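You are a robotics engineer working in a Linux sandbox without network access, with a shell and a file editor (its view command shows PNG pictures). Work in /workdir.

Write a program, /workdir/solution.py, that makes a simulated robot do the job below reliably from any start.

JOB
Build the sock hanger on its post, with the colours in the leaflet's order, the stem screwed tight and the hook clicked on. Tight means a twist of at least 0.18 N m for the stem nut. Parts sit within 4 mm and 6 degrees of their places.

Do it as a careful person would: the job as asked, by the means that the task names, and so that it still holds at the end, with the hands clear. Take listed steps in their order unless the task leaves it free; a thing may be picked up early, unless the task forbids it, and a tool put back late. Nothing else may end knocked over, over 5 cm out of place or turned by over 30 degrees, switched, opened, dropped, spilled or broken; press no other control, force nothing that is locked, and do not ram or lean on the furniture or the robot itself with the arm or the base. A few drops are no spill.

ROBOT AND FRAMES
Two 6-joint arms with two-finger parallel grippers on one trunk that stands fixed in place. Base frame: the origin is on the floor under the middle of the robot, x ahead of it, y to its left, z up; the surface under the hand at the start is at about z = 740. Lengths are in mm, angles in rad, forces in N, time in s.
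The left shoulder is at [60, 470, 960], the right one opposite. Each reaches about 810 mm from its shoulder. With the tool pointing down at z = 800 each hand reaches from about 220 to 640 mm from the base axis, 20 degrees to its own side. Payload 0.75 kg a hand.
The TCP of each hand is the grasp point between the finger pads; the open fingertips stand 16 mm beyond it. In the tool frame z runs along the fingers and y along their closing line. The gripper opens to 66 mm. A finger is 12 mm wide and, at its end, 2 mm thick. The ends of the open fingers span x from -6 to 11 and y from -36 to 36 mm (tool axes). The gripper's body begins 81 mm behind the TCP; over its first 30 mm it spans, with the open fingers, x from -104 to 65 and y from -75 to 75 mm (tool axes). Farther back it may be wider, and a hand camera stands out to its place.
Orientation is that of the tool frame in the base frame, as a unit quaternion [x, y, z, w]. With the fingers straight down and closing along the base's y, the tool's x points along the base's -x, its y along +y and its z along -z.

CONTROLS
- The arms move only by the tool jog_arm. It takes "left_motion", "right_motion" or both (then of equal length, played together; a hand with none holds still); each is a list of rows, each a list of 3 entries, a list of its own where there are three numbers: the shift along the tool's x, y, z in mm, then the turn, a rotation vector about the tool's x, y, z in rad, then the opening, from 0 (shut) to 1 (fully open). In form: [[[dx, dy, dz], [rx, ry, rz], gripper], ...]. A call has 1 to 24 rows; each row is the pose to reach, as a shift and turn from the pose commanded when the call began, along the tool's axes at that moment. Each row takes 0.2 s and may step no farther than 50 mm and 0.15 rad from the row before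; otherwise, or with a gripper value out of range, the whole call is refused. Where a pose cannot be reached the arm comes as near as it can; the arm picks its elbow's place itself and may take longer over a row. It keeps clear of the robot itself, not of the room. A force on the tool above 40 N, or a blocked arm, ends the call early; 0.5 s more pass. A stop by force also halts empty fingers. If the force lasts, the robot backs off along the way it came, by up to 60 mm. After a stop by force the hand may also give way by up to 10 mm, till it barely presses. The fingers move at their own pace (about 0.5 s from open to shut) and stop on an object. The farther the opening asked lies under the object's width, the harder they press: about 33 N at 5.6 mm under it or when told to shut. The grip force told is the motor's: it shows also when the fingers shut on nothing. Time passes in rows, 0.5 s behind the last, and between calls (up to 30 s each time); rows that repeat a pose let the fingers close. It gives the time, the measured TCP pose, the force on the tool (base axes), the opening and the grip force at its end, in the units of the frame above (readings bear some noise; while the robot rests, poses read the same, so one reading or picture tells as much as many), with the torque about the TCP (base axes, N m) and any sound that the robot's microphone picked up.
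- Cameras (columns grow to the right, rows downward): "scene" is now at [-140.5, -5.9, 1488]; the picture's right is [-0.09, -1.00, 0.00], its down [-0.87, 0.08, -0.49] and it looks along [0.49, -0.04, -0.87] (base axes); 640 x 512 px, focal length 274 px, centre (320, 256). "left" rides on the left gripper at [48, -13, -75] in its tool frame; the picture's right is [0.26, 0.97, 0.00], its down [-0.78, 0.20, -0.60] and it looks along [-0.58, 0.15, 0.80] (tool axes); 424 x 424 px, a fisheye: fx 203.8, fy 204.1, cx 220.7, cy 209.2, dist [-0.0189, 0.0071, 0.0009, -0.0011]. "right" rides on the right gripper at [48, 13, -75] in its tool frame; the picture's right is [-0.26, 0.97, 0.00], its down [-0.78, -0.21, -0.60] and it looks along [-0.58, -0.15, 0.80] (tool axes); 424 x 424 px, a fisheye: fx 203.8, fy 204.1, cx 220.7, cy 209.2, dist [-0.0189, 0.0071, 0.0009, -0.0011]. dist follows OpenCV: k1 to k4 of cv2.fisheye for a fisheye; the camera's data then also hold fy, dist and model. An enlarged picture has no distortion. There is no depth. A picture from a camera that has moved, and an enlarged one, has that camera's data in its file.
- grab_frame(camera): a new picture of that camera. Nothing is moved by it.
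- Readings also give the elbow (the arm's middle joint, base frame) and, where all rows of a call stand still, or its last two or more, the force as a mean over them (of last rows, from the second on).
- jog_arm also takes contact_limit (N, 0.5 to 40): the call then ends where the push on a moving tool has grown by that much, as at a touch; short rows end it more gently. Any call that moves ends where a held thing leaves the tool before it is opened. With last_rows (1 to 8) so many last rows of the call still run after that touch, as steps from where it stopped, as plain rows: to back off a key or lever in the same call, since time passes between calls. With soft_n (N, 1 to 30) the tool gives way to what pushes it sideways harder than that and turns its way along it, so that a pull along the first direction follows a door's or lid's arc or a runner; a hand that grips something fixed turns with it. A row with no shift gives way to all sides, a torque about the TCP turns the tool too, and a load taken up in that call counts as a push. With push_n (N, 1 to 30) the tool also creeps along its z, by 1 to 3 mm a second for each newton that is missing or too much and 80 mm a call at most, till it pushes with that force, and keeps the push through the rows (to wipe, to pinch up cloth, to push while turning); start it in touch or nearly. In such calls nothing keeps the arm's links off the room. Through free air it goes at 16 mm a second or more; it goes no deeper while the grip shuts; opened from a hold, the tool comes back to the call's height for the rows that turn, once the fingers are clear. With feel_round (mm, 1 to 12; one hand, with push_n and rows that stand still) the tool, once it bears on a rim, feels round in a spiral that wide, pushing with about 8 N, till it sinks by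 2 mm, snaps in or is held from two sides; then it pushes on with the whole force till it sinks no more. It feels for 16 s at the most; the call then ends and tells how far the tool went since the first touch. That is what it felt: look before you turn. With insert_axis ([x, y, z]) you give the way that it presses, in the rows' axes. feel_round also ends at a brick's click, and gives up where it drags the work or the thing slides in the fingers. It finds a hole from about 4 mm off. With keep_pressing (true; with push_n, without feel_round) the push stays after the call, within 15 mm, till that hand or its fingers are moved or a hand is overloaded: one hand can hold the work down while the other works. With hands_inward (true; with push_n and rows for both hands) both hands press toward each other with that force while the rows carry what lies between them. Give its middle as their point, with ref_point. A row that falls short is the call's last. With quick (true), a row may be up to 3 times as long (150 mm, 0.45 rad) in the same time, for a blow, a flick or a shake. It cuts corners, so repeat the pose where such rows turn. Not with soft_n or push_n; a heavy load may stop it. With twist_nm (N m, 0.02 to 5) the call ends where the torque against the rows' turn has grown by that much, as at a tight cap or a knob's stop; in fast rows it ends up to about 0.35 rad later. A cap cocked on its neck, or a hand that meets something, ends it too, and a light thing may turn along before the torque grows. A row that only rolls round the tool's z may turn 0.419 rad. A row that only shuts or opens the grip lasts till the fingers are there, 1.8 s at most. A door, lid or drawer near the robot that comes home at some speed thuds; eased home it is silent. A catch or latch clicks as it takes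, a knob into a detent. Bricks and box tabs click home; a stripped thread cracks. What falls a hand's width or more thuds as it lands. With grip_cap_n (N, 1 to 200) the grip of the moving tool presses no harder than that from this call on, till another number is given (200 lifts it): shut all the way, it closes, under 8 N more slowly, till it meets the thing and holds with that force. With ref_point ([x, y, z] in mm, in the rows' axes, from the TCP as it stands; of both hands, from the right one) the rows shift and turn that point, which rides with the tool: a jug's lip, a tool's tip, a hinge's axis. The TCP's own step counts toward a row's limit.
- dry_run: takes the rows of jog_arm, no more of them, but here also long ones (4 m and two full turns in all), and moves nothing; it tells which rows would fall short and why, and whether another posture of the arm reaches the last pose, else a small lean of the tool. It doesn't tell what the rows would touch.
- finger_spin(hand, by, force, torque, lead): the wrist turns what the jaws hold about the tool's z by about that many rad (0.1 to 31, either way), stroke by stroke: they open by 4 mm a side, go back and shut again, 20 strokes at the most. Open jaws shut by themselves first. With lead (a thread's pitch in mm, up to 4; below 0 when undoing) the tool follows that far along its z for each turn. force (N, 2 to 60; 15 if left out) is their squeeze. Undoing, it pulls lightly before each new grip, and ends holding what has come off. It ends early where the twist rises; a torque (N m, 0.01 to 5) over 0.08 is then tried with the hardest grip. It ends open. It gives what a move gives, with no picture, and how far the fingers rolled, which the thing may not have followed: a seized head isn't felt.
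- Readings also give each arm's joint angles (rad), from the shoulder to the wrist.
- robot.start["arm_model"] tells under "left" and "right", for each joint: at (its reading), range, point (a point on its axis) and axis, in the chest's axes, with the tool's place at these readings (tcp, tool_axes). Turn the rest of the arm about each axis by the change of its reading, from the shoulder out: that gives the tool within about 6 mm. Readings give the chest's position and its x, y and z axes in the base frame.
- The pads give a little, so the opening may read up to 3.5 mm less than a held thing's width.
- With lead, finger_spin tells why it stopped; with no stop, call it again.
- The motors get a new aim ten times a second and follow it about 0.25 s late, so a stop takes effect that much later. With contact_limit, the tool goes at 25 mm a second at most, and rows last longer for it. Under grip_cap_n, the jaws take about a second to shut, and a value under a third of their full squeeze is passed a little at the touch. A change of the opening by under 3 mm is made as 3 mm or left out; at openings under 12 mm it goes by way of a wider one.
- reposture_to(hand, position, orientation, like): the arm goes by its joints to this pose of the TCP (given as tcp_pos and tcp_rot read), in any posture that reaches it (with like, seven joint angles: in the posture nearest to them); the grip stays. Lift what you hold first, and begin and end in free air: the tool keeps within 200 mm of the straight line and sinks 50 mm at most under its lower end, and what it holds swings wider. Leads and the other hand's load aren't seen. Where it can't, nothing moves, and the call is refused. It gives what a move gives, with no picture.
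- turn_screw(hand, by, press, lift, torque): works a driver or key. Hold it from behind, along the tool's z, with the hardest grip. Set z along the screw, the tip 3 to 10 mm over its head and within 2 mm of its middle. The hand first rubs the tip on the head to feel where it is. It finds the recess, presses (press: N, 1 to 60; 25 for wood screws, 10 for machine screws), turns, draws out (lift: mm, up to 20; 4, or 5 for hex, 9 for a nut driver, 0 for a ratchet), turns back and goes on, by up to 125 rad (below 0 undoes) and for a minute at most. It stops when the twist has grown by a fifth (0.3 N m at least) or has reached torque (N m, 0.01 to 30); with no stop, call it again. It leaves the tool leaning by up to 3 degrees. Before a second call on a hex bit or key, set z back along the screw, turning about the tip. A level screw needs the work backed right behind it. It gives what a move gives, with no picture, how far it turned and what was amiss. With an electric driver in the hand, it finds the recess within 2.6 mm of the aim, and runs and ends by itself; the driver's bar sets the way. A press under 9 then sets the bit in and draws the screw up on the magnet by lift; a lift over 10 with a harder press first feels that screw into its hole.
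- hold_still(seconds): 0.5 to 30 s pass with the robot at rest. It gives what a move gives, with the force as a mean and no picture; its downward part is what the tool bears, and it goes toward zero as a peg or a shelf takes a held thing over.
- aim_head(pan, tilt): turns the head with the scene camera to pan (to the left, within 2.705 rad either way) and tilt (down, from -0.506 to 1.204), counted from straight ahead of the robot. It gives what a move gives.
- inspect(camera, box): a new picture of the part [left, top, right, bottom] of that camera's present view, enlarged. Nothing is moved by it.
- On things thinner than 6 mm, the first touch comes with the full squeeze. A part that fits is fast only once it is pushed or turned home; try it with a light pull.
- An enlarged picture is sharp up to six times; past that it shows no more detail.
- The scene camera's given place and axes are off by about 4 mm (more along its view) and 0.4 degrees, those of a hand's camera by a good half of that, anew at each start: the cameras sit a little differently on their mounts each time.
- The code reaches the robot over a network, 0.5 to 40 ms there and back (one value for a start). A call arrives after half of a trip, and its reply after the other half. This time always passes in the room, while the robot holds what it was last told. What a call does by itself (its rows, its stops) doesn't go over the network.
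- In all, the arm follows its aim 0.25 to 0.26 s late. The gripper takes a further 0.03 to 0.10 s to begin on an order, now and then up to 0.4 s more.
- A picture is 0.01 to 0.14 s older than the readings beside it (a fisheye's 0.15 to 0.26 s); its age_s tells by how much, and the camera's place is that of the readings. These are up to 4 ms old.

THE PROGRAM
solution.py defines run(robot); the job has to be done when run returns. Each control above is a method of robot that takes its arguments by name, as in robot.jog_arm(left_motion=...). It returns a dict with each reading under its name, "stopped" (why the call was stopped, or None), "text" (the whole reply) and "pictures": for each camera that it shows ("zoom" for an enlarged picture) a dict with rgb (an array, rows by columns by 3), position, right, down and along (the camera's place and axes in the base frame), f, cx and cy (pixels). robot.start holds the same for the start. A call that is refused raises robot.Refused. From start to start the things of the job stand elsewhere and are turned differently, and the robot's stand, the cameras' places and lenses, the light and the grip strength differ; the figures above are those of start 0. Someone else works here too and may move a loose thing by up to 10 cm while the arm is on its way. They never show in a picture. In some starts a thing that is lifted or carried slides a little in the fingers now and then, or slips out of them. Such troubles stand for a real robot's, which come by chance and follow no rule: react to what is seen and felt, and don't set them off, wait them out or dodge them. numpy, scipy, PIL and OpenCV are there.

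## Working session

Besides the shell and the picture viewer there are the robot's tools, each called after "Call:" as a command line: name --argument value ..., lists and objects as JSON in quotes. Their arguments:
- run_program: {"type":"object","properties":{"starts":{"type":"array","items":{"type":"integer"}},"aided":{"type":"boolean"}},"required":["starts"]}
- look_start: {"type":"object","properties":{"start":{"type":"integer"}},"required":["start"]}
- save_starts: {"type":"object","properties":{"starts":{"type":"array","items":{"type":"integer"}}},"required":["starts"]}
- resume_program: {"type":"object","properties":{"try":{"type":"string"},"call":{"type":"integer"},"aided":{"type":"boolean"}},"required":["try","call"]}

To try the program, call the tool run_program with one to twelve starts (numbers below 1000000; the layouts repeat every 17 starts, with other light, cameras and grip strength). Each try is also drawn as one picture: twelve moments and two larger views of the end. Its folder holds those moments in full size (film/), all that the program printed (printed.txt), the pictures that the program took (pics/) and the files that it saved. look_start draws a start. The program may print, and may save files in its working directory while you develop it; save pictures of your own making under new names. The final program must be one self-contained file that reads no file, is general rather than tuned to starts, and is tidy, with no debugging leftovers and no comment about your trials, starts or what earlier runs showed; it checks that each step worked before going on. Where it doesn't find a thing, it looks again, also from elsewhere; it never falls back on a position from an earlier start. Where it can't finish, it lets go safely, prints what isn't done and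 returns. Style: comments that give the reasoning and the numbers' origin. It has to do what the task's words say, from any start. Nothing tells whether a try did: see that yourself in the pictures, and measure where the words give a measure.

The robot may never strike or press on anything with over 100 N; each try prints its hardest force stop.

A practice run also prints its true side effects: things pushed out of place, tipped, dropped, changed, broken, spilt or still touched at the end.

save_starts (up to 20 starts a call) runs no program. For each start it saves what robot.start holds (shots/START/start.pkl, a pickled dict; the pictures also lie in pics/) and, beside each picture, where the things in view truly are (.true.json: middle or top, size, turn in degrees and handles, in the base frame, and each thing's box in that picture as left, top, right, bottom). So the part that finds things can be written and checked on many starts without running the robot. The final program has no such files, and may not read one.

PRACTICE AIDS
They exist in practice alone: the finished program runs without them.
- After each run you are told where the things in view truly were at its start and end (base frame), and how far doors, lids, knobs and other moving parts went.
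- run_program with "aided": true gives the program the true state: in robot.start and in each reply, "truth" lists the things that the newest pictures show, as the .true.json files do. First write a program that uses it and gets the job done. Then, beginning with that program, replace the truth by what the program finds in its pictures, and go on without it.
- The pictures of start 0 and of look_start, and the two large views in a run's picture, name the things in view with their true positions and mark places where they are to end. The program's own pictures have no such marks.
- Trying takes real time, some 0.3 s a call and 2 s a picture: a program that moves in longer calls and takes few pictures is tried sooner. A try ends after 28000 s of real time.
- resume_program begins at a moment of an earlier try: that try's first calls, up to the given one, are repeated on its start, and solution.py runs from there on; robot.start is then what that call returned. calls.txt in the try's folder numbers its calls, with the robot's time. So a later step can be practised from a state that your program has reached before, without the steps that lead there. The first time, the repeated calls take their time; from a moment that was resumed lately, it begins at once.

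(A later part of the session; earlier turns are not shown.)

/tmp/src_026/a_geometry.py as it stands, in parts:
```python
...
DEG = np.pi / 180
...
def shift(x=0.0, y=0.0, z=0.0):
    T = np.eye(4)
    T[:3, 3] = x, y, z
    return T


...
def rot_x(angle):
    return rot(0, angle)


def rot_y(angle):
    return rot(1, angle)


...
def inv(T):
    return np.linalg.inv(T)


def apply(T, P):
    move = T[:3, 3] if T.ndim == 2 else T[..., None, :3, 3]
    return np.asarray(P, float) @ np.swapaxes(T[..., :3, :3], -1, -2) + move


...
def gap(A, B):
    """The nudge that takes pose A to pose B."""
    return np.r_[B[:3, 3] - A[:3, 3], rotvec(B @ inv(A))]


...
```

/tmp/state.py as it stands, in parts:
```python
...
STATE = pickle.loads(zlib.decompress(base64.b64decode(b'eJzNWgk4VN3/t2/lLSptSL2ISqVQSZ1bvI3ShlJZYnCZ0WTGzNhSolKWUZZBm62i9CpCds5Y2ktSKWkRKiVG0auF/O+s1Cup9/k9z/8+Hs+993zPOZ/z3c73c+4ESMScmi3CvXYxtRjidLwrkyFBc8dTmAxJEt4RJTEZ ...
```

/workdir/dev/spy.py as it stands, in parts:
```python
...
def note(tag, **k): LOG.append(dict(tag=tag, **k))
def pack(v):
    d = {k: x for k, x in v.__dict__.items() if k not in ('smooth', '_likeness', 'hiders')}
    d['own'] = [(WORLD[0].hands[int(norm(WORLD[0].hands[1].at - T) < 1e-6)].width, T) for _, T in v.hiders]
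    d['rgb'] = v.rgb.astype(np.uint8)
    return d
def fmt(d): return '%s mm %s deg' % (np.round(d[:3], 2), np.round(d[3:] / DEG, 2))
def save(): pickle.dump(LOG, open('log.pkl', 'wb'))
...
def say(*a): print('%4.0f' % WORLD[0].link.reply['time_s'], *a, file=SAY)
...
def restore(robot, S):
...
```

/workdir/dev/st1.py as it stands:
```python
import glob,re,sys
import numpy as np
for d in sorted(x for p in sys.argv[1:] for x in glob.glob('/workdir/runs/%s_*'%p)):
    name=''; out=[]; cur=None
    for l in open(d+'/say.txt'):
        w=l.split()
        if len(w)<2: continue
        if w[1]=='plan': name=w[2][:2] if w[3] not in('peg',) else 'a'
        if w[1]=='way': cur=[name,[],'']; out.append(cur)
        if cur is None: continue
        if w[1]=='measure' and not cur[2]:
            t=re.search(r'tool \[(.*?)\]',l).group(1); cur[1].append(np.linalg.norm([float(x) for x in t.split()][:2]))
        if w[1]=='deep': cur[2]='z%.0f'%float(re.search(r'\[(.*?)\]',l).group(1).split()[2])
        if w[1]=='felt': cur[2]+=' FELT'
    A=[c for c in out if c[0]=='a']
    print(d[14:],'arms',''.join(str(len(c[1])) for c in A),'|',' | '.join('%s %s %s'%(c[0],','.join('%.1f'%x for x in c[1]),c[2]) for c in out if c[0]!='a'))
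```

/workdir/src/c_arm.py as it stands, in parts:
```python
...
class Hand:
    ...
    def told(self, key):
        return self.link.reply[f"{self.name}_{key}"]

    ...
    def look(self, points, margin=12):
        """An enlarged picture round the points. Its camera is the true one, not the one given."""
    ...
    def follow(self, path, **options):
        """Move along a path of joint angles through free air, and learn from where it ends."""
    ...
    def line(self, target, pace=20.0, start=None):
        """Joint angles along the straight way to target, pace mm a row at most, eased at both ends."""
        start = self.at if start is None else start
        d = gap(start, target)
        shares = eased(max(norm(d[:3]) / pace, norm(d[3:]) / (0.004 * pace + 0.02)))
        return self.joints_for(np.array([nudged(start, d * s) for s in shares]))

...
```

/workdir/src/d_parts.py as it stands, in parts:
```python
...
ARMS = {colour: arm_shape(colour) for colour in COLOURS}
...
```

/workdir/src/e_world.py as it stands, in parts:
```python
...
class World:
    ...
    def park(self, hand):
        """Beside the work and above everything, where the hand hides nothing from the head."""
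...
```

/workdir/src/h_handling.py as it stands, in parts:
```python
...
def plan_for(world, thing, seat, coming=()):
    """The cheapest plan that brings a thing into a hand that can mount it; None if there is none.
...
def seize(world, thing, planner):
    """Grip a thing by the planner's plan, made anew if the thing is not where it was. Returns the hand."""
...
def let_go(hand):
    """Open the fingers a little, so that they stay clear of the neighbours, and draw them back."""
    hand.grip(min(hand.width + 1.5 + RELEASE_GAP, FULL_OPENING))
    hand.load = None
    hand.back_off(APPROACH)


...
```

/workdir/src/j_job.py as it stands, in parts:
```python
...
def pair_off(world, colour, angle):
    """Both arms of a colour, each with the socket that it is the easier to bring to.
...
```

```bash
cd /workdir; wc runs/028_start312/calls.txt; head -c 600 runs/028_start312/calls.txt; echo; cat runs/028_start312/printed.txt | head -30; ls runs/028_start312/pics | wc -l; ls runs/028_start312/pics | tail -5; for r in runs/028_*; do echo $r; grep -E "TROUBLE|HEARD|SHORT|DRY|slid" $r/say.txt | cut -c1-200 | head -30; done; python3 dev/st1.py 028
```

```text
  702  2808 14532 runs/028_start312/calls.txt
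1 0.8 s reposture_to
2 0.8 s dry_run
3 4.0 s jog_arm
4 4.7 s reposture_to
5 4.7 s dry_run
6 7.6 s jog_arm
7 7.6 s inspect
8 7.7 s inspect
9 7.7 s inspect
10 8.3 s grab_frame
11 8.4 s inspect
12 19.9 s inspect
13 20.0 s dry_run
14 23.9 s jog_arm
15 24.0 s inspect
16 24.5 s dry_run
17 27.0 s jog_arm
18 27.0 s inspect
19 27.5 s dry_run
20 31.0 s jog_arm
21 31.0 s inspect
22 31.5 s dry_run
23 34.0 s jog_arm
24 34.0 s inspect
25 34.5 s dry_run
26 36.4 s jog_arm
27 36.4 s inspect
28 36.9 s dry_run
29 40.6 s jog_arm
30 40.6 s inspect
31 40.8 s dry_run
32 44.7 s jog_arm
33 44.7 s inspect
34 46.2 s dry
Trying again, since the right arm was stopped: stopped in row 7 (right hand): the held thing left the tool; the commanded pose is now the measured one.
Trying again, since the cameras do not find the pink peg arm over its seat.
Trying again, since the cameras do not find the pink peg arm over its seat.
Trying again, since there is no place to set the pink peg arm down.
Trying again, since the right arm was stopped: stopped in row 5 (right hand): the force on the tool passed its limit at 40 N (the readings are from after the stop); the commanded pose is now the measured one.
Trying again, since no hand can get at the pink peg arm.
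Giving up, since no hand can get at the pink peg arm.
Not done: pink peg arm, pink peg arm, disc, stem nut, hook
322
741_zoom.png
744_zoom.json
744_zoom.png
747_zoom.json
747_zoom.png
runs/028_start312
 128 HEARD None stopped in row 7 (right hand): the held thing left the tool; the commanded pose is now the measured one
 128 TROUBLE the right arm was stopped: stopped in row 7 (right hand): the held thing left the tool; the commanded pose is now the measured one 
 786 slid 0.58 91 [-5.43 -0.07 -0.89] mm [ 0.23 -0.7   0.53] deg
 801 slid 0.59 58 [-7.79  5.1   0.13] mm [ 0.03  1.73 -1.49] deg
 876 slid 0.56 58 [-22.71   2.2   11.42] mm [ -0.21 -80.63  -0.32] deg
 889 slid 0.12 137 [-15.84   0.36 -24.75] mm [-0.05 -3.2  -0.15] deg
 908 slid 0.59 145 [ 0.28  0.08 -0.23] mm [0.16 8.64 0.7 ] deg
 908 TROUBLE the cameras do not find the pink peg arm over its seat 
 936 slid 0.60 150 [-0.66 -0.45 -4.99] mm [-0.18 11.15 -0.15] deg
 948 slid 0.09 155 [-15.98  -0.09 -24.43] mm [0.02 8.61 0.02] deg
 965 slid 0.56 137 [ 1.    0.99 -0.77] mm [-1.8  10.43  1.91] deg
 965 TROUBLE the cameras do not find the pink peg arm over its seat 
 980 TROUBLE there is no place to set the pink peg arm down 
 991 HEARD None stopped in row 5 (right hand): the force on the tool passed its limit at 40 N (the readings are from after the stop); the commanded pose is now the measured one
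 991 TROUBLE the right arm was stopped: stopped in row 5 (right hand): the force on the tool passed its limit at 40 N (the readings are from after the stop); the commanded pose is now the measured one
1007 SHORT ["row 1 (row 1: the arm can't take that pose from this posture; short by 0.0 mm and 0.052 rad)"]
1075 TROUBLE no hand can get at the pink peg arm 
1090 TROUBLE no hand can get at the pink peg arm 
runs/028_start316
 178 slid 0.47 74 [ 2.48 -0.54 -3.05] mm [-0.38  1.43  1.5 ] deg
 307 slid 0.54 255 [-3.87  0.46  1.35] mm [-0.56 -0.13  0.86] deg
 440 slid 0.30 58 [-6.62  4.54 -1.68] mm [0.51 6.01 1.13] deg
 724 slid 0.55 155 [-0.36  0.84  3.11] mm [-0.22 -1.73 -0.09] deg
 739 slid 0.76 135 [-0.14  0.76  3.01] mm [ 0.18 -0.75 -1.75] deg
 752 slid 0.77 113 [ 0.42 -1.61  0.44] mm [ 1.08 -0.42  1.75] deg
 787 TROUBLE the yellow peg arm has slid in the fingers 
1020 TROUBLE the pink peg arm has slid in the fingers 
1032 TROUBLE the other hand cannot take the pink peg arm 
1042 DRY right hand would fall short: row 22 (row 22: joint 2 at its end (1 is at the shoulder); short by 21.0 mm and 4.451 rad; another posture of the arm reaches the last pose)
1149 slid 0.74 67 [ 0.92 -0.66  2.59] mm [ 1.75  6.2  -1.  ] deg
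1334 slid 0.63 189 [-0.54 -0.91  0.42] mm [-0.39 -0.89 -0.09] deg
1743 HEARD snap None
runs/028_start320
 588 slid 0.00 0 [-3.21 -0.   -1.82] mm [ -0. -36.  -0.] deg
 842 slid 0.69 46 [ 0.65 -0.6   1.49] mm [ 0.08  1.34 -0.24] deg
1373 slid 0.47 286 [-2.06 -0.38 -1.67] mm [-0.14 -0.3  -0.79] deg
1382 slid 0.41 285 [-0.43  1.58 -0.55] mm [-0.87 -0.35 -0.32] deg
1390 HEARD snap None
runs/028_start322
 286 slid 0.64 92 [10.86 -0.   -0.51] mm [0.48 2.96 2.45] deg
 301 slid 0.36 31 [ 0.95 -1.29  0.61] mm [0.39 4.41 0.02] deg
 819 slid 0.51 56 [-4.24  0.83 -4.7 ] mm [-1.12 -6.18 -2.38] deg
1040 TROUBLE no free way for the right hand 
1479 slid 0.48 207 [-0.96  0.95  2.07] mm [-0.4   0.42 -0.07] deg
1500 HEARD snap None
028_start312 arms 3222244660 | 
028_start316 arms 2222324212231422 | di 1.4,0.6,1.2 z24 | st 0.6,0.3 z8 | ho 1.5,0.2,0.8 z3
028_start320 arms 22244222 | di 0.8,0.3 z23 | st 2.5,0.6 z8 | ho 3.0,1.7,1.3,1.1 z4
028_start322 arms 43322232 | di 1.9,0.6,2.2,0.9 z27 | st 2.4,0.3 z8 | ho 0.5,0.8 z1
```

```bash
cd /workdir; cat src/b_vision.py; cat src/a_geometry.py | sed -n 1,110p
```

```text
# ---------------------------------------------------------------------------
# Shapes: convex solids (for hiding and clearance) with the edges that a camera sees
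# ---------------------------------------------------------------------------

CREASE, OUTLINE, HOLE = 0, 1, 2


class Shape:
    def __init__(self, colour, spacing=1.5, halo=1.0):
        self.colour, self.spacing = colour, spacing
        self.halo = halo                      # margin by which it hides what lies behind it
        self.solids = []                      # planes (normal, offset): inside is n.x <= offset
        self.sharp = np.zeros((0, 9))         # point, tangent, way into a hole (zero if none)
        self.round = np.zeros((0, 7))         # axis point, axis, radius: outline depends on the view
        self.eased = np.zeros((0, 13))        # rounded edge: as round, with the two faces' normals
        self.corners = np.zeros((0, 3))
        self.hulls = []
        self.painted = None                   # how many of the solids have the colour, if not all
        # A glossy face seen at a glance (under this sine) mirrors the room: the colour ends where it begins.
        self.glance = self.top_glance = 0.2

    def _along(self, a, b):
        n = max(2, int(norm(b - a) / self.spacing))
        return a + np.outer(np.linspace(0, 1, n + 2)[1:-1], b - a), np.tile(unit(b - a), (n, 1))

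    def line(self, a, b, into=(0, 0, 0)):
        P, T = self._along(np.asarray(a, float), np.asarray(b, float))
        self.sharp = np.vstack([self.sharp, np.c_[P, T, np.tile(into, (len(P), 1))]])
        return self

    def ring(self, r, z, frame=np.eye(4), hole=False):
        a = np.linspace(0, 2 * np.pi, max(12, int(2 * np.pi * r / self.spacing)), endpoint=False)
        out = np.c_[np.cos(a), np.sin(a), 0 * a]
        R = frame[:3, :3].T
        rows = np.c_[apply(frame, r * out + z * EZ), np.cross(EZ, out) @ R, -out @ R * hole]
        self.sharp = np.vstack([self.sharp, rows])
        return self

    def solid(self, points):
        hull = ConvexHull(np.asarray(points, float))
        self.hulls.append(hull)
        self.solids.append(np.unique(hull.equations.round(5), axis=0) * [1, 1, 1, -1])
        self.corners = np.vstack([self.corners, hull.points])
        return self

    def prism(self, outline, z0, z1, frame=np.eye(4), edges="bts"):
        """A convex prism; edges names those to be seen: bottom, top, sides."""
        low, high = (apply(frame, np.c_[outline, np.full(len(outline), z)]) for z in (z0, z1))
        for i in range(len(low)):
            for key, a, b in (("b", low[i - 1], low[i]), ("t", high[i - 1], high[i]),
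                              ("s", low[i], high[i])):
                if key in edges:
                    self.line(a, b)
        return self.solid(np.vstack([low, high]))

    def box(self, x, y, z, frame=np.eye(4), edges="bts"):
        outline = [(x[0], y[0]), (x[1], y[0]), (x[1], y[1]), (x[0], y[1])]
        return self.prism(outline, z[0], z[1], frame, edges)

    def rounded_box(self, x, y, z, r, open_end=None):
        """A box with edges rounded by r; the face (axis, 0 or 1) named open_end has no edges."""
        ends = np.array([x, y, z], float) + [r, -r]
        points = []
        for index in itertools.product((0, 1), repeat=3):
            corner, normals = ends[(0, 1, 2), index], np.diag(2.0 * np.array(index) - 1)
            points += list(corner + r * normals)
            for k in range(3):
                faces = [(j, index[j]) for j in range(3) if j != k]
                if index[k] == 0 and open_end not in faces:
                    P, T = self._along(corner, corner + np.eye(3)[k] * (ends[k, 1] - ends[k, 0]))
                    rest = np.r_[r, normals[faces[0][0]], normals[faces[1][0]]]
                    self.eased = np.vstack([self.eased, np.c_[P, T, np.tile(rest, (len(P), 1))]])
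        return self.solid(points)

    def rod(self, a, b, r):
        P, T = self._along(np.asarray(a, float), np.asarray(b, float))
        self.round = np.vstack([self.round, np.c_[P, T, np.full(len(P), r)]])
        return self

    def cylinder(self, r, z0, z1, frame=np.eye(4), edges="bts"):
        self.prism(polygon(20, r), z0, z1, frame, "")
        for key, z in (("b", z0), ("t", z1)):
            if key in edges:
                self.ring(r, z, frame)
        if "s" in edges:
            self.rod(apply(frame, z0 * EZ), apply(frame, z1 * EZ), r)
        return self

    def skin(self):
        """Points on the surface, 3 mm apart near the origin and sparser farther out."""
        cloud = [self.corners]
        for hull in self.hulls:
            for a, b, c in hull.points[hull.simplices]:
                n = min(24, int(max(norm(b - a), norm(c - a), norm(c - b)) / 3) + 1)
                i, j = np.triu_indices(n + 1)
                cloud.append(a + np.outer(j / n, b - a) + np.outer(i / n, c - b))
        cloud = np.vstack(cloud)
        cell = 3 * 2 ** np.floor(np.log2(1 + np.linalg.norm(cloud, axis=1, keepdims=True) / 25))
        first = np.unique(np.c_[np.floor(cloud / cell), cell], axis=0, return_index=True)[1]
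        return np.vstack([cloud[first], self.corners[::max(1, len(self.corners) // 100)]])

    def distance(self, P, most):
        """How far the points (a column each) lie outside the shape at least; most for those far from it."""
        far = np.full(P.shape[1], most, np.float32)
        for hull, planes in zip(self.hulls, self.solids):
            low, high = np.float32([hull.min_bound, hull.max_bound])[..., None]
            boxed = np.sqrt((np.maximum(np.maximum(low - P, P - high), 0) ** 2).sum(0))
            near = np.nonzero(boxed < far)[0]
            outside = (np.float32(planes[:, :3]) @ P[:, near] - np.float32(planes[:, 3:])).max(0)
            far[near] = np.minimum(far[near], np.where(boxed[near] > 0, np.maximum(outside, boxed[near]), outside))
        return far

    def blocks(self, eye, P, grow=0.0, beyond=False):
        """Which sight lines from eye to the points meet the shape; or, going on beyond them, its colour."""
        hit = np.zeros(len(P), bool)
        for planes in self.solids[:self.painted if beyond else None]:
            room = planes[:, 3] + grow - planes[:, :3] @ eye
            rate = (P - eye) @ planes[:, :3].T
            t = room / np.where(np.abs(rate) < 1e-9, 1e-9, rate)
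            enter = np.where(rate <= -1e-9, t, 0).max(1)
            leave = np.where(rate > -1e-9, t, np.inf).min(1)
            # A camera is not hidden by its own housing.
            hit |= (enter < (leave if beyond else np.minimum(leave, 1))) & (room.min() < 0)
        return hit

    def edges(self, eye):
        """Edge points seen from eye: place, way across the edge (outward), and kind."""
        C, A, r = self.round[:, :3], self.round[:, 3:6], self.round[:, 6:]
        to_eye = eye - C - A * ((eye - C) * A).sum(1, keepdims=True)
        k = np.minimum(r / np.maximum(np.linalg.norm(to_eye, axis=1, keepdims=True), 1e-6), 0.9)
        near, side = C + r * k * unit(to_eye), r * np.sqrt(1 - k * k) * np.cross(A, unit(to_eye))
        faces = self.eased[:, 7:].reshape(-1, 2, 3)
        facing = (faces * unit(eye - self.eased[:, None, :3])).sum(2, keepdims=True)
        coloured = facing > np.where(faces[..., 2:] > 0, self.top_glance, self.glance)
        E, faces, facing, coloured = (rows[coloured.any((1, 2))] for rows in (self.eased, faces, facing, coloured))
        share = np.where(facing.prod(1, keepdims=True) < 0, np.abs(facing[:, ::-1]), 1)
        P = np.vstack([self.sharp[:, :3], near + side, near - side,
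                       E[:, :3] + E[:, 6:7] * unit((faces * share).sum(1))])
        tangent = np.vstack([self.sharp[:, 3:6], A, A, E[:, 3:6]])
        into, mirror = np.zeros((2, len(P), 3))
        into[:len(self.sharp)] = self.sharp[:, 6:]
        mirror[len(P) - len(E):] = (faces * ((facing > 0) & ~coloured)).sum(1)
        across = np.cross(tangent, unit(P - eye))
        seen = ~self.blocks(eye, P, -0.15) & (np.linalg.norm(across, axis=1) > 0.1)
        P, across, into, mirror = P[seen], unit(across[seen]), into[seen], mirror[seen]
        ahead, behind = (self.blocks(eye, P + s * across, beyond=True) for s in (0.7, -0.7))
        kind = np.where(into.any(1), HOLE, np.where((ahead != behind) | mirror.any(1), OUTLINE, CREASE))
        turn = np.where((into - mirror).any(1), (across * (into - mirror)).sum(1) > 0, ahead)
        return P, np.where(turn[:, None], -across, across), kind


def polygon(n, r, start=0.0):
    a = start + np.arange(n) * 2 * np.pi / n
    return r * np.c_[np.cos(a), np.sin(a)]


# ---------------------------------------------------------------------------
# Pictures
# ---------------------------------------------------------------------------

# Chroma (ln R/G, ln B/G) is left alone by shading, while sheen and overexposure pale it. So
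# each colour is a line from pale to deep, sampled from pictures in many lights.
CHROMA = {"blue": [(-0.03, 0.17), (-0.52, 0.42), (-1.0, 0.65)],
          "teal": [(-0.28, -0.06), (-1.6, 0.0)],
          "green": [(-0.15, -0.3), (-0.55, -0.58), (-0.9, -0.9)],
          "yellow": [(0.02, -0.52), (0.1, -0.85), (0.24, -1.2), (0.2, -2.0)],
          "pink": [(0.22, 0.06), (0.5, 0.22), (0.85, 0.15)],
          "white": [(-0.02, 0.02), (0.09, -0.14)],
          "wood": [(0.06, -0.28), (0.25, -0.38), (0.48, -0.66)],
          "brick": [(0.36, -0.24), (0.7, -0.35)]}
CHROMA_STEP, CHROMA_ZERO = 0.02, 100


def chroma_tables():
    """For each colour, its share of every chroma: the nearer its line, the larger."""
    grid = (np.stack(np.meshgrid(*[np.arange(160)] * 2), -1) - CHROMA_ZERO) * CHROMA_STEP
    pull = {}
    for name, line in CHROMA.items():
        line, far = np.array(line), []
        for a, b in zip(line, line[1:]):
            t = np.clip((grid - a) @ (b - a) / ((b - a) @ (b - a)), 0, 1)
            far.append(((grid - a - t[..., None] * (b - a)) ** 2).sum(2))
        pull[name] = 1 / (np.min(far, 0) + 0.04 ** 2) ** 2
    return {name: (p / sum(pull.values())).astype(np.float32) for name, p in pull.items()}


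CHROMA_TABLES = chroma_tables()


class View:
    """A distortion-free picture; camera is its pose (right, down, along) in the frame in use."""

    def __init__(self, picture):
        self.rgb = np.asarray(picture["rgb"], np.float32)
        self.f = float(picture["f"])
        self.centre = np.array([picture["cx"], picture["cy"]], float) - 0.5
        axes = np.array([picture[k] for k in ("right", "down", "along")], float).T
        self.camera = pose(Rotation.from_matrix(axes).as_matrix(), picture["position"])
        self.size = np.array(self.rgb.shape[1::-1])
        self.smooth = cv2.GaussianBlur(self.rgb, (0, 0), 0.9)
        self.hiders = []                      # the gripper that carries the camera
        self._likeness = {}

    def project(self, P):
        Q = apply(inv(self.camera), P)
        return self.f * Q[..., :2] / np.maximum(Q[..., 2:], 1e-3) + self.centre

    def on_level(self, uv, z):
        """Where the pixels' sight lines meet the level z."""
        flat = (np.asarray(uv, float) - self.centre) / self.f
        way = np.concatenate([flat, np.ones_like(flat[..., :1])], -1) @ self.camera[:3, :3].T
        return self.camera[:3, 3] + way * (z - self.camera[2, 3]) / way[..., 2:]

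    def inside(self, uv, margin=3):
        return ((uv >= margin) & (uv < self.size - 1 - margin)).all(-1)

    def covered(self, things):
        """Per pixel, 1 where one of these (shape, pose) shows."""
        mask = np.zeros(self.rgb.shape[:2], np.float32)
        for shape, T in things + self.hiders:
            for hull in shape.hulls:
                P = apply(T, hull.points)
                if apply(inv(self.camera), P)[:, 2].min() > 10:
                    cv2.fillConvexPoly(mask, cv2.convexHull(self.project(P).round().astype(np.int32)), 1)
        return mask

    def likeness(self, colour):
        """Per pixel, 0 to 1: how much it looks like that colour."""
        if colour not in self._likeness:
            L = np.log(self.smooth + 6)
            dark = 1 / (1 + (self.smooth.max(2) / 75) ** 8)
            table = CHROMA_TABLES[{"red wood": "wood", "black": "white"}.get(colour, colour)]
            like = sample(table, (L[..., ::2] - L[..., 1:2]) / CHROMA_STEP + CHROMA_ZERO)
            if colour in ("white", "black"):              # neither has a chroma
                like = like * (1 - dark) if colour == "white" else dark
            if colour == "red wood" and like.max() > 0.5:  # its ln R/B is 0.23 above the table's
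                red = L[..., 0] - L[..., 2]
                like *= np.clip((red - np.median(red[like > 0.5]) - 0.06) / 0.12, 0, 1)
            self._likeness[colour] = like.astype(np.float32)
        return self._likeness[colour]


def sample(image, uv):
    uv = uv.astype(np.float32)
    return cv2.remap(image, uv[..., 0], uv[..., 1], cv2.INTER_LINEAR, borderMode=cv2.BORDER_REPLICATE)


# ---------------------------------------------------------------------------
# Fitting a shape's edges to pictures
# ---------------------------------------------------------------------------

class Trace:
    """The shape's visible edge points in one view, and the picture's edges across each of them."""

    def __init__(self, shape, T, view, hiders):
        eye = view.camera[:3, 3]
        P, across, kind = shape.edges(apply(inv(T), eye))
        W = apply(T, P)
        keep = view.inside(view.project(W)) & (apply(inv(view.camera), W)[:, 2] > 15)
        for other, at in list(hiders) + view.hiders:
            keep &= ~other.blocks(apply(inv(at), eye), apply(inv(at), W), other.halo)
        self.view, self.colour = view, shape.colour
        self.P, self.kind, W, across = P[keep], kind[keep], W[keep], across[keep] @ T[:3, :3].T
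        self.uv = view.project(W)
        along = unit(view.project(W + 0.1 * unit(np.cross(across, W - eye))) - self.uv)
        self.normal = along[:, ::-1] * [1, -1]
        self.normal *= np.sign(((view.project(W + 0.1 * across) - self.uv) * self.normal).sum(1))[:, None]
        self.along = along
        # Blur and sheen make an outline swell or shrink: by this many pixels, likely within 0.25 mm.
        self.swell, self.swell_size = 0.0, 0.25 * view.f / max(norm(T[:3, 3] - eye), 1)

    def search(self, reach):
        """Find the colour steps within reach pixels, each with a weight for how well it suits."""
        s = np.arange(-reach - 4, reach + 5)
        line = self.uv[:, None] + s[:, None] * self.normal[:, None]
        rgb = sum(sample(self.view.smooth, line + k * self.along[:, None]) for k in (-2, 0, 2)) / 3
        step = (rgb[:, 2:] - rgb[:, :-2]) / 2
        strength = np.linalg.norm(step, axis=2)
        before, at, after = strength[:, 2:-4], strength[:, 3:-3], strength[:, 4:-2]
        peak = (at >= before) & (at > after)
        self.offset = s[4:-4] + 0.5 * (before - after) / np.minimum(before - 2 * at + after, -1e-6) * peak
        contrast = at / (np.linalg.norm(rgb[:, 4:-4], axis=2) + 30)
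        like = sample(self.view.likeness(self.colour), line)
        inner, outer = like[:, 1:-7], like[:, 7:-1]
        kind = self.kind[:, None]
        suits = np.where(kind == OUTLINE, inner * (1 - 0.8 * outer),
                         np.where(kind == HOLE, outer * (step[:, 3:-3].sum(2) > 0), 0.6 * inner * outer))
        full = np.where(kind == CREASE, 0.012, 0.025)     # contrast per pixel of a clear edge
        self.weight = peak * suits * contrast ** 2 / (contrast ** 2 + full ** 2)

    def residuals(self, T, sigma, centre):
        """Per point: how far its edge lies off, how sure that is, and the effect of a nudge of T."""
        camera = self.view.camera
        W = apply(T, self.P)
        Q = apply(inv(camera), W)
        moved = ((self.view.project(W) - self.uv) * self.normal).sum(1)
        off = self.offset - (moved + self.swell * (self.kind == OUTLINE))[:, None]
        w = self.weight * np.exp(-0.5 * (off / sigma) ** 2)
        total = w.sum(1)
        slope = np.c_[self.normal, -(self.normal * Q[:, :2]).sum(1) / Q[:, 2]] * self.view.f / Q[:, 2:]
        slope = slope @ camera[:3, :3].T
        return ((w * off).sum(1) / (total + 1e-9), total / (total + 0.2),
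                np.c_[slope, np.cross(W - centre, slope)])

    def best_shifts(self, reach, count):
        """The picture shifts, up to reach pixels, that lay the most edge points on fitting edges."""
        k = 3                                             # a third of the size is fine enough here
        small = lambda image: cv2.resize(image, None, fx=1 / k, fy=1 / k, interpolation=cv2.INTER_AREA)
        like = small(self.view.likeness(self.colour))
        light = np.log(small(self.view.smooth).mean(2) + 10)
        n = int(reach / k) + 1
        slopes = [[np.pad(g, n + 1) for g in np.gradient(cv2.GaussianBlur(image, (0, 0), 1.0))[::-1]]
                  for image in (like, light)]
        like = np.pad(cv2.dilate(like, np.ones((3, 3))), n + 1)
        score = np.zeros((2 * n + 1, 2 * n + 1))
        for (u, v), (nu, nv), kind in zip(((self.uv - 1) / k).round().astype(int) + 1, self.normal, self.kind):
            part = np.s_[v:v + 2 * n + 1, u:u + 2 * n + 1]
            gu, gv = slopes[int(kind != OUTLINE)]
            rise = gu[part] * nu + gv[part] * nv
            if kind == OUTLINE:
                score += np.clip(-rise / 0.15, -0.3, 1)
            elif kind == HOLE:
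                score += np.clip(rise / 0.10, -0.3, 1) * like[part]
            else:
                score += 0.2 * np.clip(np.abs(rise) / 0.03, 0, 1) * like[part]
        v, u = np.nonzero(score == cv2.dilate(score, np.ones((5, 5))))
        order = np.argsort(-score[v, u])[:count]
        return [k * np.array([u[i] - n, v[i] - n], float) for i in order]


def spread(mm, deg, T=np.eye(4), centre=None):
    """The covariance of a nudge about a centre, from standard deviations along and about T's axes."""
    B = np.kron(np.eye(2), T[:3, :3])
    if centre is not None:
        B[:3, 3:] = np.cross(B[3:, 3:].T, centre - T[:3, 3]).T
    return B @ np.diag(np.r_[np.broadcast_to(mm, 3), np.broadcast_to(deg, 3) * DEG] ** 2.0) @ B.T


def adjust(bodies, hiders, views, covs, centre, start=None, sigmas=(8, 4, 2, 1.2)):
    """Find the nudges about a centre that lay the bodies' edges on the pictures' edges.

    There is one unknown nudge for each covariance in covs. Bodies and hiders are (shape, pose,
    mix) and views (view, mix), where mix tells which of the nudges move that thing. The window
    in which edges count narrows from round to round. Returns the nudges and, by body and
    view, the share of the edge points that fit and their number.
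    """
    n, prior = len(covs), np.linalg.inv(block_diag(*covs))
    x = np.zeros((n, 6)) if start is None else np.array(start, float)
    for sigma in sigmas:
        traces = []
        for v, (view, riding) in enumerate(views):
            things = [(shape, nudged(T, np.subtract(mix, riding) @ x, centre)) for shape, T, mix in bodies + hiders]
            for b, (shape, T, mix) in enumerate(bodies):
                trace = Trace(*things[b], view, things[:b] + things[b + 1:])
                if len(trace.P) > 5:
                    trace.search(int(3 * sigma) + 2)
                    traces.append((b, v, trace, T, np.subtract(mix, riding)))
        shares, counts = np.zeros((2, len(bodies), len(views)))
        for _ in range(5):
            # Each trace's swell is one more unknown.
            H = block_diag(prior, np.diag([trace.swell_size ** -2 for _, _, trace, _, _ in traces]))
            g = -H @ np.r_[x.ravel(), [trace.swell for _, _, trace, _, _ in traces]]
            for k, (b, v, trace, T, mix) in enumerate(traces):
                off, sure, J = trace.residuals(nudged(T, mix @ x, centre), sigma, centre)
                outline = trace.kind == OUTLINE
                J = np.c_[np.kron(mix[None], J), np.outer(outline, np.eye(len(traces))[k])]
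                # Errors along an edge go together: a view counts as some 40 independent points.
                w = sure * min(1.0, 40 / len(off)) / (0.5 * sigma) ** 2
                H += J.T @ (J * w[:, None])
                g += J.T @ (w * off)
                counts[b, v] = (trace.kind != CREASE).sum()
                shares[b, v] = sure[trace.kind != CREASE].sum() / (counts[b, v] + 5)
            step = np.linalg.solve(H, g)
            x = x + step[:6 * n].reshape(n, 6)
            for (_, _, trace, _, _), change in zip(traces, step[6 * n:]):
                trace.swell = np.clip(trace.swell + change, -2.5 * trace.swell_size, 2.5 * trace.swell_size)
    return x, shares, counts


class Fit:
    """A fitted pose, the share of its edge points that lie on picture edges, and their number."""

    def __init__(self, T, score, points):
        self.T, self.score, self.points = T, score, points


def refine(shape, guess, cov, views, hiders=(), start=np.zeros(6), sigmas=(8, 4, 2, 1.2)):
    """Fit one shape to pictures; cov is how unsure the guess is.

    The first camera is taken as known, and the others to 0.4 mm and 0.15 degrees against it.
    """
    mixes = np.eye(len(views))
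    x, shares, counts = adjust([(shape, guess, mixes[0])], [(s, T, 0 * mixes[0]) for s, T in hiders],
                               list(zip(views, mixes * (1 - mixes[0]))), [cov] + [spread(0.4, 0.15)] * (len(views) - 1),
                               guess[:3, 3], np.outer(mixes[0], start), sigmas)
    return Fit(nudged(guess, x[0]), float((shares * counts).sum() / max(counts.sum(), 1)), int(counts.sum()))


def locate(shape, guess, cov, views, hiders=(), reach=0.0, tries=3, sigmas=(8, 4, 2, 1.2)):
    """Like refine, but first looks up to reach mm round the guess in the first view."""
    view, starts = views[0], [np.zeros(6)]
    trace = Trace(shape, guess, view, hiders)
    if reach and len(trace.P) > 5:
        per_px = apply(inv(view.camera) @ guess, trace.P.mean(0))[2] / view.f
        # Each shift in the picture is made by the likeliest nudge that gives it.
        across = np.c_[view.camera[:3, :2].T, np.zeros((2, 3))]
        gain = cov @ across.T @ np.linalg.inv(across @ cov @ across.T)
        starts += [gain @ s * per_px for s in trace.best_shifts(reach / per_px, tries)]
    return max((refine(shape, guess, cov, views, hiders, start, sigmas) for start in starts),
               key=lambda fit: fit.score * min(1.0, fit.points / max(1, 0.5 * len(trace.P))) ** 0.5)


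def search(shape, rests, views, hiders, area, holder=None, count=4):
    """Fits of a shape that lies somewhere in an area (x and y ranges), the best first.

    rests are the ways it can lie: (pose, turns about the vertical). For each, the pictures are
    laid flat at its height and matched with its outline from above, at 2 mm a pixel. holder is a
    shape that it stands in.
    """
    grid = np.stack(np.meshgrid(*[np.arange(*ends, 2.0) for ends in area]), -1)
    # What is hidden counts a little for the shape, which may well go on behind it.
    likes = [np.where(view.covered(hiders), np.float32(0.2), view.likeness(shape.colour)) for view in views]
    hulls, fits = shape.hulls[:shape.painted], []
    for rest, turns in rests:
        body = apply(rest, np.vstack([hull.points for hull in hulls]))
        middle = (body.min(0) + body.max(0)) / 2
        points = np.dstack([grid, np.full(grid.shape[:2], middle[2])])
        plan = np.max([sample(like, view.project(points)) * view.inside(view.project(points))
                       for view, like in zip(views, likes)], 0)
        n = int(np.linalg.norm((body - middle)[:, :2], axis=1).max() / 2) + 8
        poses, matches = [rot_z(turn) @ shift(*-middle[:2]) @ rest for turn in turns], []
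        for T in poses:
            inner = np.zeros((2 * n + 1, 2 * n + 1), np.uint8)
            for hull in hulls:
                corners = (apply(T, hull.points)[:, :2] / 2 + n).round().astype(np.int32)
                cv2.fillConvexPoly(inner, cv2.convexHull(corners), 1)
            band = cv2.dilate(inner, np.ones((13, 13))) - cv2.dilate(inner, np.ones((5, 5)))
            matches.append(cv2.filter2D(plan, -1, inner / inner.sum() - 0.8 * band / band.sum(),
                                        borderType=cv2.BORDER_CONSTANT))
        matches = np.array(matches)
        for _ in range(count):
            k, v, u = np.unravel_index(matches.argmax(), matches.shape)
            if matches[k, v, u] < 0.25:
                break
            # Near this place, only the same thing turned well away is worth another try.
            alike = np.abs(wrap(np.array(turns) - turns[k])) < 50 * DEG
            matches[alike, max(v - n // 2, 0):v + n // 2, max(u - n // 2, 0):u + n // 2] = 0
            guess = shift(*grid[v, u]) @ poses[k]
            view = min(views, key=lambda w: np.abs(w.project(points[v, u]) / w.size - 0.5).max())
            # One picture hardly tells height and tilt, so these are kept as they are in that rest.
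            cov = spread([8, 8, 0.5], [0.5, 0.5, 8], shift(*points[v, u]), guess[:3, 3])
            around = hiders + ([(holder, guess)] if holder else [])
            fits.append(locate(shape, guess, cov, [view], around, 12, 1, (6, 3, 2, 1.2)))
    return sorted(fits, key=lambda fit: -fit.score)
import functools
import itertools

import cv2
import numpy as np
from scipy.linalg import block_diag
from scipy.optimize import least_squares
from scipy.spatial import ConvexHull
from scipy.spatial.transform import Rotation

DEG = np.pi / 180
EX, EY, EZ = np.eye(3)


class Trouble(Exception):
    """A step did not work."""


# ---------------------------------------------------------------------------
# Poses: 4 x 4 matrices (or stacks of them), mm and rad
# ---------------------------------------------------------------------------

def unit(v):
    v = np.asarray(v, float)
    return v / np.maximum(np.linalg.norm(v, axis=-1, keepdims=True), 1e-12)


def norm(v):
    return float(np.linalg.norm(v))


def wrap(angle):
    return (angle + np.pi) % (2 * np.pi) - np.pi


def heading(v):
    return np.arctan2(v[..., 1], v[..., 0])


def polar(r, angle, z=0.0):
    return np.array([r * np.cos(angle), r * np.sin(angle), z])


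def shift(x=0.0, y=0.0, z=0.0):
    T = np.eye(4)
    T[:3, 3] = x, y, z
    return T


def rot(axis, angle):
    T = np.zeros(np.shape(angle) + (4, 4)) + np.eye(4)
    i, j = (axis + 1) % 3, (axis + 2) % 3
    T[..., i, i] = T[..., j, j] = np.cos(angle)
    T[..., j, i] = np.sin(angle)
    T[..., i, j] = -T[..., j, i]
    return T


def rot_x(angle):
    return rot(0, angle)


def rot_y(angle):
    return rot(1, angle)


def rot_z(angle):
    return rot(2, angle)


def pose(R, p):
    T = np.eye(4)
    T[:3, :3], T[:3, 3] = R, p
    return T


def inv(T):
    return np.linalg.inv(T)


def apply(T, P):
    move = T[:3, 3] if T.ndim == 2 else T[..., None, :3, 3]
    return np.asarray(P, float) @ np.swapaxes(T[..., :3, :3], -1, -2) + move


def rotvec(T):
    return Rotation.from_matrix(T[:3, :3]).as_rotvec()


def rotmat(v):
    return cv2.Rodrigues(np.array(v, float))[0]


def nudged(T, d, centre=None):
    """T shifted by d[:3] and turned by d[3:] about a centre (its own origin), in the outer axes."""
    R, centre = rotmat(d[3:]), T[:3, 3] if centre is None else centre
    return pose(R @ T[:3, :3], centre + R @ (T[:3, 3] - centre) + d[:3])


def gap(A, B):
    """The nudge that takes pose A to pose B."""
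    return np.r_[B[:3, 3] - A[:3, 3], rotvec(B @ inv(A))]


def angle_between(a, b):
    return float(np.arccos(np.clip(unit(a) @ unit(b), -1, 1)))
```

```bash
cd /workdir; cp -r src /tmp/src_028; cat dev/e14.py; cat dev/resume.py; cat dev/build.py; cat src/z*.py dev/devhead.py 2>/dev/null | head -80; ls dev
```

```text
def run(robot):
    W = restore(robot, STATE)
    send = Hand.send
    def spy(h, poses, **o):
        for start in range(0, len(poses), 24):
            chunk = poses[start:start + 24]
            r = send(h, chunk, **o)
            d = gap(chunk[-1], h.reading)
            say('send', h.name, len(chunk), chunk[-1][:3, 3], fmt(d), h.joints, inverse(h.side, chunk[-1]))
            if norm(d[:3]) > 35 or norm(d[3:]) > 0.15:
                say(h.link.reply['text']); say({k: v for k, v in h.link.reply.items() if k not in ('pictures', 'text')})
                for T in chunk: say('   ', T[:3, 3], inverse(h.side, T))
                raise KeyboardInterrupt
        return r
    Hand.send = spy
    try:
        arm = [a for a in W.arms if a.shape is ARMS['blue'] and not a.mounted][0]
        done = [a for a in W.arms if a.mounted][0]
        seat = arm_seat(W, heading(done.T[:3, 0]) - heading(W.hub.T[:3, 0]) + np.pi)
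        hand = fetch(W, arm, seat)
        present(W, hand, seat)
    except KeyboardInterrupt:
        pass
    save()
# resume.py RUN LABEL experiment.py : build with the snapshot embedded as STATE
import sys, glob, pickle, base64, zlib, subprocess
d = sorted(glob.glob('/workdir/runs/%s*' % sys.argv[1]))[0]
snaps = [e for e in pickle.load(open(d + '/log.pkl', 'rb')) if e['tag'] == 'snap']
print([(e['label'], e['call'], round(e['time'])) for e in snaps])
S = [e for e in snaps if e["label"] == sys.argv[2]][int(sys.argv[4]) if len(sys.argv) > 4 else -1]
open('/tmp/state.py', 'w').write("\nimport base64, zlib\nSTATE = pickle.loads(zlib.decompress(base64.b64decode(%r)))\n" % base64.b64encode(zlib.compress(pickle.dumps(S))))
subprocess.run(['python3', '/workdir/dev/build.py', '/workdir/dev/spy.py', '/tmp/state.py', sys.argv[3]], check=True)
print('try', d.split('/')[-1], 'call', S['call']); print(''.join(open(d + '/calls.txt').readlines()[max(0, S['call'] - 2):S['call'] + 1]))
# build.py [extra files]: the development build; build.py final: the program as handed in
import glob, sys
final = sys.argv[1:] == ['final']
files = sorted(glob.glob('/workdir/src/[a-y]_*.py')) + ([] if final else sys.argv[1:] or ['/workdir/dev/spy.py'])
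text = ''.join(open(f).read() for f in files)
if final:
    text = ''.join(line for line in text.splitlines(True) if not line.rstrip().endswith('# DEV'))
open('/workdir/solution.py', 'w').write(text)
compile(text, 'solution.py', 'exec')
a1.py
a10.py
a11.py
a12.py
a13.py
a14.py
a2.py
a3.py
a4.py
a5.py
a6.py
a7.py
a8.py
a9.py
base.py
build.py
calib.py
e1.py
e10.py
e11.py
e12.py
e13.py
e14.py
e15.py
e2.py
e3.py
e4.py
e5.py
e6.py
e7.py
e8.py
e9.py
ed.py
fake.py
fing.py
fing2.py
k1.py
kin.py
lib0.py
mont.py
off.py
resume.py
s1.py
see.py
show.py
showm.py
shows.py
spy.py
st1.py
t1.py
t10.py
t11.py
t12.py
t13.py
t14.py
t15.py
t16.py
t17.py
t18.py
t19.py
t2.py
t20.py
t21.py
t3.py
t4.py
t5.py
t6.py
t7.py
t8.py
t9.py
worlds.pkl
```

```bash
cd /workdir; cat dev/spy.py; cat dev/ed.py; cat dev/kin.py; cat dev/k1.py
```

```text
# ---- development logging ----
import pickle, traceback
np.set_printoptions(precision=2, suppress=True, linewidth=200)
LOG = []
def note(tag, **k): LOG.append(dict(tag=tag, **k))
def pack(v):
    d = {k: x for k, x in v.__dict__.items() if k not in ('smooth', '_likeness', 'hiders')}
    d['own'] = [(WORLD[0].hands[int(norm(WORLD[0].hands[1].at - T) < 1e-6)].width, T) for _, T in v.hiders]
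    d['rgb'] = v.rgb.astype(np.uint8)
    return d
def fmt(d): return '%s mm %s deg' % (np.round(d[:3], 2), np.round(d[3:] / DEG, 2))
def save(): pickle.dump(LOG, open('log.pkl', 'wb'))
WORLD = []
SAY = open('say.txt', 'w', 1)
def say(*a): print('%4.0f' % WORLD[0].link.reply['time_s'], *a, file=SAY)
def gname(g):
    z = g.T[:3, 2]; p = apply(g.T, [3, 0, 10]); return '[%.0f,%.0f/%+.0f%s]' % (p[0], p[2], np.arctan2(z[0], -z[2]) / DEG, 't' if g.T[0, 0] < 0 else 'o')
class Counted:
    """Counts the robot's calls, so that a try can be resumed."""
    def __init__(s, robot, start=None, n=0): s.robot, s.start, s.Refused, s.n = robot, start or robot.start, robot.Refused, n
    def __getattr__(s, name):
        def call(**k):
            r = getattr(s.robot, name)(**k); s.n += 1
            if name not in ('inspect', 'grab_frame'): s.last = s.n
            return r
        return call
HAND_KEYS = ('errors', 'fix', 'lead', 'command', 'opening', 'seat', 'mount')
def snap(W, label, **more):
    R = W.link.robot
    start = {k: v for k, v in R.start.items() if k not in ('pictures', 'text', 'truth')}
    start['pictures'] = {c: {**p, 'rgb': np.shape(p['rgb'])} for c, p in R.start['pictures'].items()}
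    note('snap', label=label, call=R.n, start=start, head_fix=W.head_fix, more=more, time=W.link.reply['time_s'],
         heard=W.link.heard, things=[(t.name, t.T, t.held, t.mounted, t.racked, t.plan and t.plan.spot) for t in W.things],
         hands=[({k: np.copy(getattr(h, k)) if getattr(h, k) is not None else None for k in HAND_KEYS}, h.load and W.things.index(h.load), h.grasp and dict(h.grasp.__dict__)) for h in W.hands])
    save()
def restore(robot, S):
    start = dict(S['start']); start['pictures'] = {c: {**p, 'rgb': np.zeros(p['rgb'], np.uint8)} for c, p in start['pictures'].items()}
    W = World(Counted(robot, start, S['call'])); WORLD.append(W); W.head_fix = S['head_fix']
    W.link.heard = S.get('heard', '')
    for t, row in zip(W.things, S['things']):
        assert t.name == row[0]
        t.T, t.held, t.mounted = row[1:4]
        if len(row) > 4: t.plan = Plan(0, None, None, row[5])
        if t in W.arms and (row[4] is False or not isinstance(row[4], (bool, type(None)))): t.racked, t.rests = False, LOOSE_ARM_RESTS
    for h, (d, load, grasp) in zip(W.hands, S['hands']):
        h.__dict__.update(d); h.opening = float(h.opening); h.load = load and W.things[load]; h.grasp = grasp and Grasp(**grasp)
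    W.link.call('hold_still', seconds=0.5)
    return W
def sub(p,*pairs):
    p='/workdir/'+p; s=open(p).read()
    for a,b in pairs:
        assert s.count(a)==1,(p,a,s.count(a))
        s=s.replace(a,b)
    open(p,'w').write(s)
def between(p,a,b,new):
    p='/workdir/'+p; s=open(p).read(); i=s.index(a); j=len(s) if b is None else s.index(b,i)
    open(p,'w').write(s[:i]+new+s[j:])
exec(open('/workdir/dev/fake.py').read())
# kinematic stand-in: moves succeed exactly, cameras confirm the belief
import traceback
VERBOSE=False; ROWS=[0]
def say(*a):
    if VERBOSE or a[0] in ('rack','TROUBLE'): print('   ',*a)
def _put(h,q):
    r=h.link.reply=dict(h.link.reply); T=forward(h.side,q); r[h.name+'_joint angles']=np.insert(q,2,0); r[h.name+'_tcp_pos']=T[:3,3]; r[h.name+'_tcp_rot']=Rotation.from_matrix(T[:3,:3]).as_quat()
    r[h.name+'_grip_width']=h.opening if h.opening>0 else getattr(h,'on',0)
def _follow(h,path,**o):
    path=np.array(path); ROWS[0]+=len(path)+4
    if joint_room(path).min()<-0.12: print('      ROOM',h.name,joint_room(path).min(),path[joint_room(path).argmin()])
    _put(h,path[-1])
Hand.follow=_follow
Hand.play=lambda h,aims,**o:_follow(h,aims)
Hand.leading=lambda h,path:(path,0)
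Hand.settle=lambda h,T,*a:_put(h,h.joints_for(T))
def _grip(h,o): h.opening=o; _put(h,h.joints)
Hand.grip=_grip
Hand.look=lambda h,*a:None
def locate(shape,T,*a,**k): return Fit(T,0.8,100)
def measure(world,hand,thing,seat,two_sides=False):
    if two_sides:
        i=world.other(hand); z=i.at[:3,2]; ok=take_post(world,i,i.posts); SIDES.append(int(angle_between(z,i.at[:3,2])/DEG) if ok else -1)
    if thing is not hand.load and hand.opening==0 and thing in world.arms: thing.T=seat.T@rot_y(DROOP); say('poked by',hand.name)
    if thing is world.hook and thing is not hand.load: HK.append(1); world.link.heard='snap'*(len(HK)>1); thing.T=shift(z=-height(seat,thing.T))@thing.T
    return True
_close=close_on
def close_on(hand,thing,T,grasp): hand.on=grasp.width-1; r=_close(hand,thing,T,grasp); hand.on=0 if r is None else hand.on; return r

HK=[]; SIDES=[]
def snap(*a,**k): pass
Link.call=lambda s,*a,**k:s.reply
Hand.shut_on=lambda h,w:True
Hand.bear=lambda *a:None
Hand.relax=lambda h:None
SN=[0]
Hand.barred=lambda h,p:False
def stroke(hand,nut,tools,steps,force):
    SN[0]+=1; drive(hand,hand.joints_for(tools[1:]))
    if SN[0]==1: print('    stroke',hand.name,len(tools),'lean %.0f'%(angle_between(tools[0][:3,2],-EZ)/DEG))
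    for k in range(steps): yield float(SN[0]>6)
def survey(W):
    SN[0]=0; HK.clear()
    for h in W.hands: W.park(h)
    return [('blue', 90*DEG), ('green', 135*DEG), ('yellow', 0.0), ('pink', 45*DEG)]
exec(open('/workdir/dev/kin.py').read())
VERBOSE=len(sys.argv)>2
for n in eval(sys.argv[1]):
    W=surveyed(n); t=time.time(); ROWS[0]=0; done=[]
    try:
        build(W,done); withdraw(W)
        print(n,'ok rows',ROWS[0],'%.0fs'%(time.time()-t),SIDES,flush=True); SIDES.clear()
    except Trouble as e: print(n,'TROUBLE',e,len(done),'%.0fs'%(time.time()-t),flush=True)
```

```bash
cd /workdir; cat > dev/e16.py <<'EOF'

def run(robot):
    W = restore(robot, STATE)
    arms = [a for a in W.arms if a.shape is ARMS['pink']]
    for arm, seat in pair_off(W, 'pink', 45 * DEG):
        hand = seize(W, arm, lambda: plan_for(W, arm, seat))
        was, T = hand.at, hand.at @ arm.held
        spots = apply(T, list(itertools.product((-20, 20), (-70, 70), (0, -35))))
        before = hand.look(spots, 4)
        for name, turn in (('old', [0, 0]), ('right', [0, -2]), ('droop', [0, 2]), ('roll', [3, -2]), ('right', [0, -2])):
            upright = T @ rot_x(turn[0] * DEG) @ rot_y(turn[1] * DEG) @ inv(arm.held)
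            if any(turn): hand.follow(hand.line(upright, 3))
            hand.follow(hand.line(shift(z=32 if name == 'old' else 14) @ upright, 8))
            after = hand.look(spots, 4)
            say(name, hand.name, fmt(gap(T, hand.at @ arm.held)), hand.told('force'), hand.width)
            note('lift', name=name, before=pack(before), after=pack(after), was=was, now=hand.at, T=T, width=hand.width, head=pack(W.look(spots, 25)))
            save()
            hand.follow(hand.line(upright, 4))
            hand.follow(hand.line(was, 4))
            before, was2 = hand.look(spots, 4), hand.at
            was, T = was2, was2 @ arm.held
        let_go(hand)
        W.park(hand)
    save()
EOF
python3 dev/resume.py 028_start312 'yellow peg arm done' dev/e16.py
```

```text
[('surveyed', 47, 64), ('trouble', 77, 128), ('blue peg arm done', 188, 286), ('blue peg arm done', 239, 365), ('green peg arm done', 288, 438), ('green peg arm done', 385, 586), ('yellow peg arm done', 460, 694), ('yellow peg arm done', 535, 812), ('trouble', 587, 908), ('trouble', 614, 965), ('trouble', 620, 980), ('trouble', 628, 991), ('trouble', 693, 1075), ('trouble', 702, 1090)]
try 028_start312 call 535
534 811.9 s inspect
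535 811.9 s inspect
536 821.8 s dry_run
```

Call:
resume_program --try "028_start312" --call 535

```text
start 312: the program ran to its end; ended at 932 s after 106 calls; force stops 0; side effects: none; picture: runs/029_start312/film.png
truly, at the start (base frame, mm): blue peg arm middle [416.0, 215.0, 785.0], turned -6.0 degrees; green peg arm middle [415.0, -342.0, 785.0], turned -5.0 degrees; yellow peg arm middle [425.0, 302.0, 785.0], turned -6.0 degrees; pink peg arm middle [407.0, -430.0, 785.0], turned -5.0 degrees; blue peg arm middle [420.0, -298.0, 785.0], turned -5.0 degrees; green peg arm middle [421.0, 258.0, 785.0], turned -6.0 degrees; yellow peg arm middle [411.0, -386.0, 785.0], turned -5.0 degrees; pink peg arm middle [412.0, 171.0, 785.0], turned -6.0 degrees; locking disc middle [611.0, 243.0, 749.0], turned 113.0 degrees; stem nut middle [484.0, -156.0, 754.0], turned 3.0 degrees; swivel hook middle [609.0, -213.0, 747.0], turned 80.0 degrees; arm rack middle [393.0, 239.0, 774.0], turned -96.0 degrees; arm rack middle [388.0, -361.0, 774.0], turned -95.0 degrees; eight-sided hub middle [480.0, 0.0, 831.0], turned -90.0 degrees; peg board middle [645.0, -338.0, 751.0], turned -57.0 degrees
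truly, at the end (base frame, mm): blue peg arm middle [481.0, 96.0, 799.0], turned 89.0 degrees; green peg arm middle [547.0, -69.0, 799.0], turned -46.0 degrees; yellow peg arm middle [576.0, -1.0, 799.0], turned -1.0 degrees; pink peg arm middle [410.0, -431.0, 785.0], turned -5.0 degrees; blue peg arm middle [479.0, -96.0, 799.0], turned -91.0 degrees; green peg arm middle [413.0, 69.0, 799.0], turned 134.0 degrees; yellow peg arm middle [384.0, 1.0, 799.0], turned 179.0 degrees; pink peg arm middle [411.0, 180.0, 785.0], turned -4.0 degrees; locking disc middle [611.0, 243.0, 749.0], turned 113.0 degrees; stem nut middle [565.0, -534.0, 754.0], turned 113.0 degrees; swivel hook middle [341.0, -559.0, 747.0], turned -139.0 degrees; arm rack middle [389.0, -363.0, 774.0], turned -95.0 degrees; arm rack middle [390.0, 247.0, 774.0], turned -94.0 degrees; peg board middle [645.0, -338.0, 751.0], turned -57.0 degrees
```

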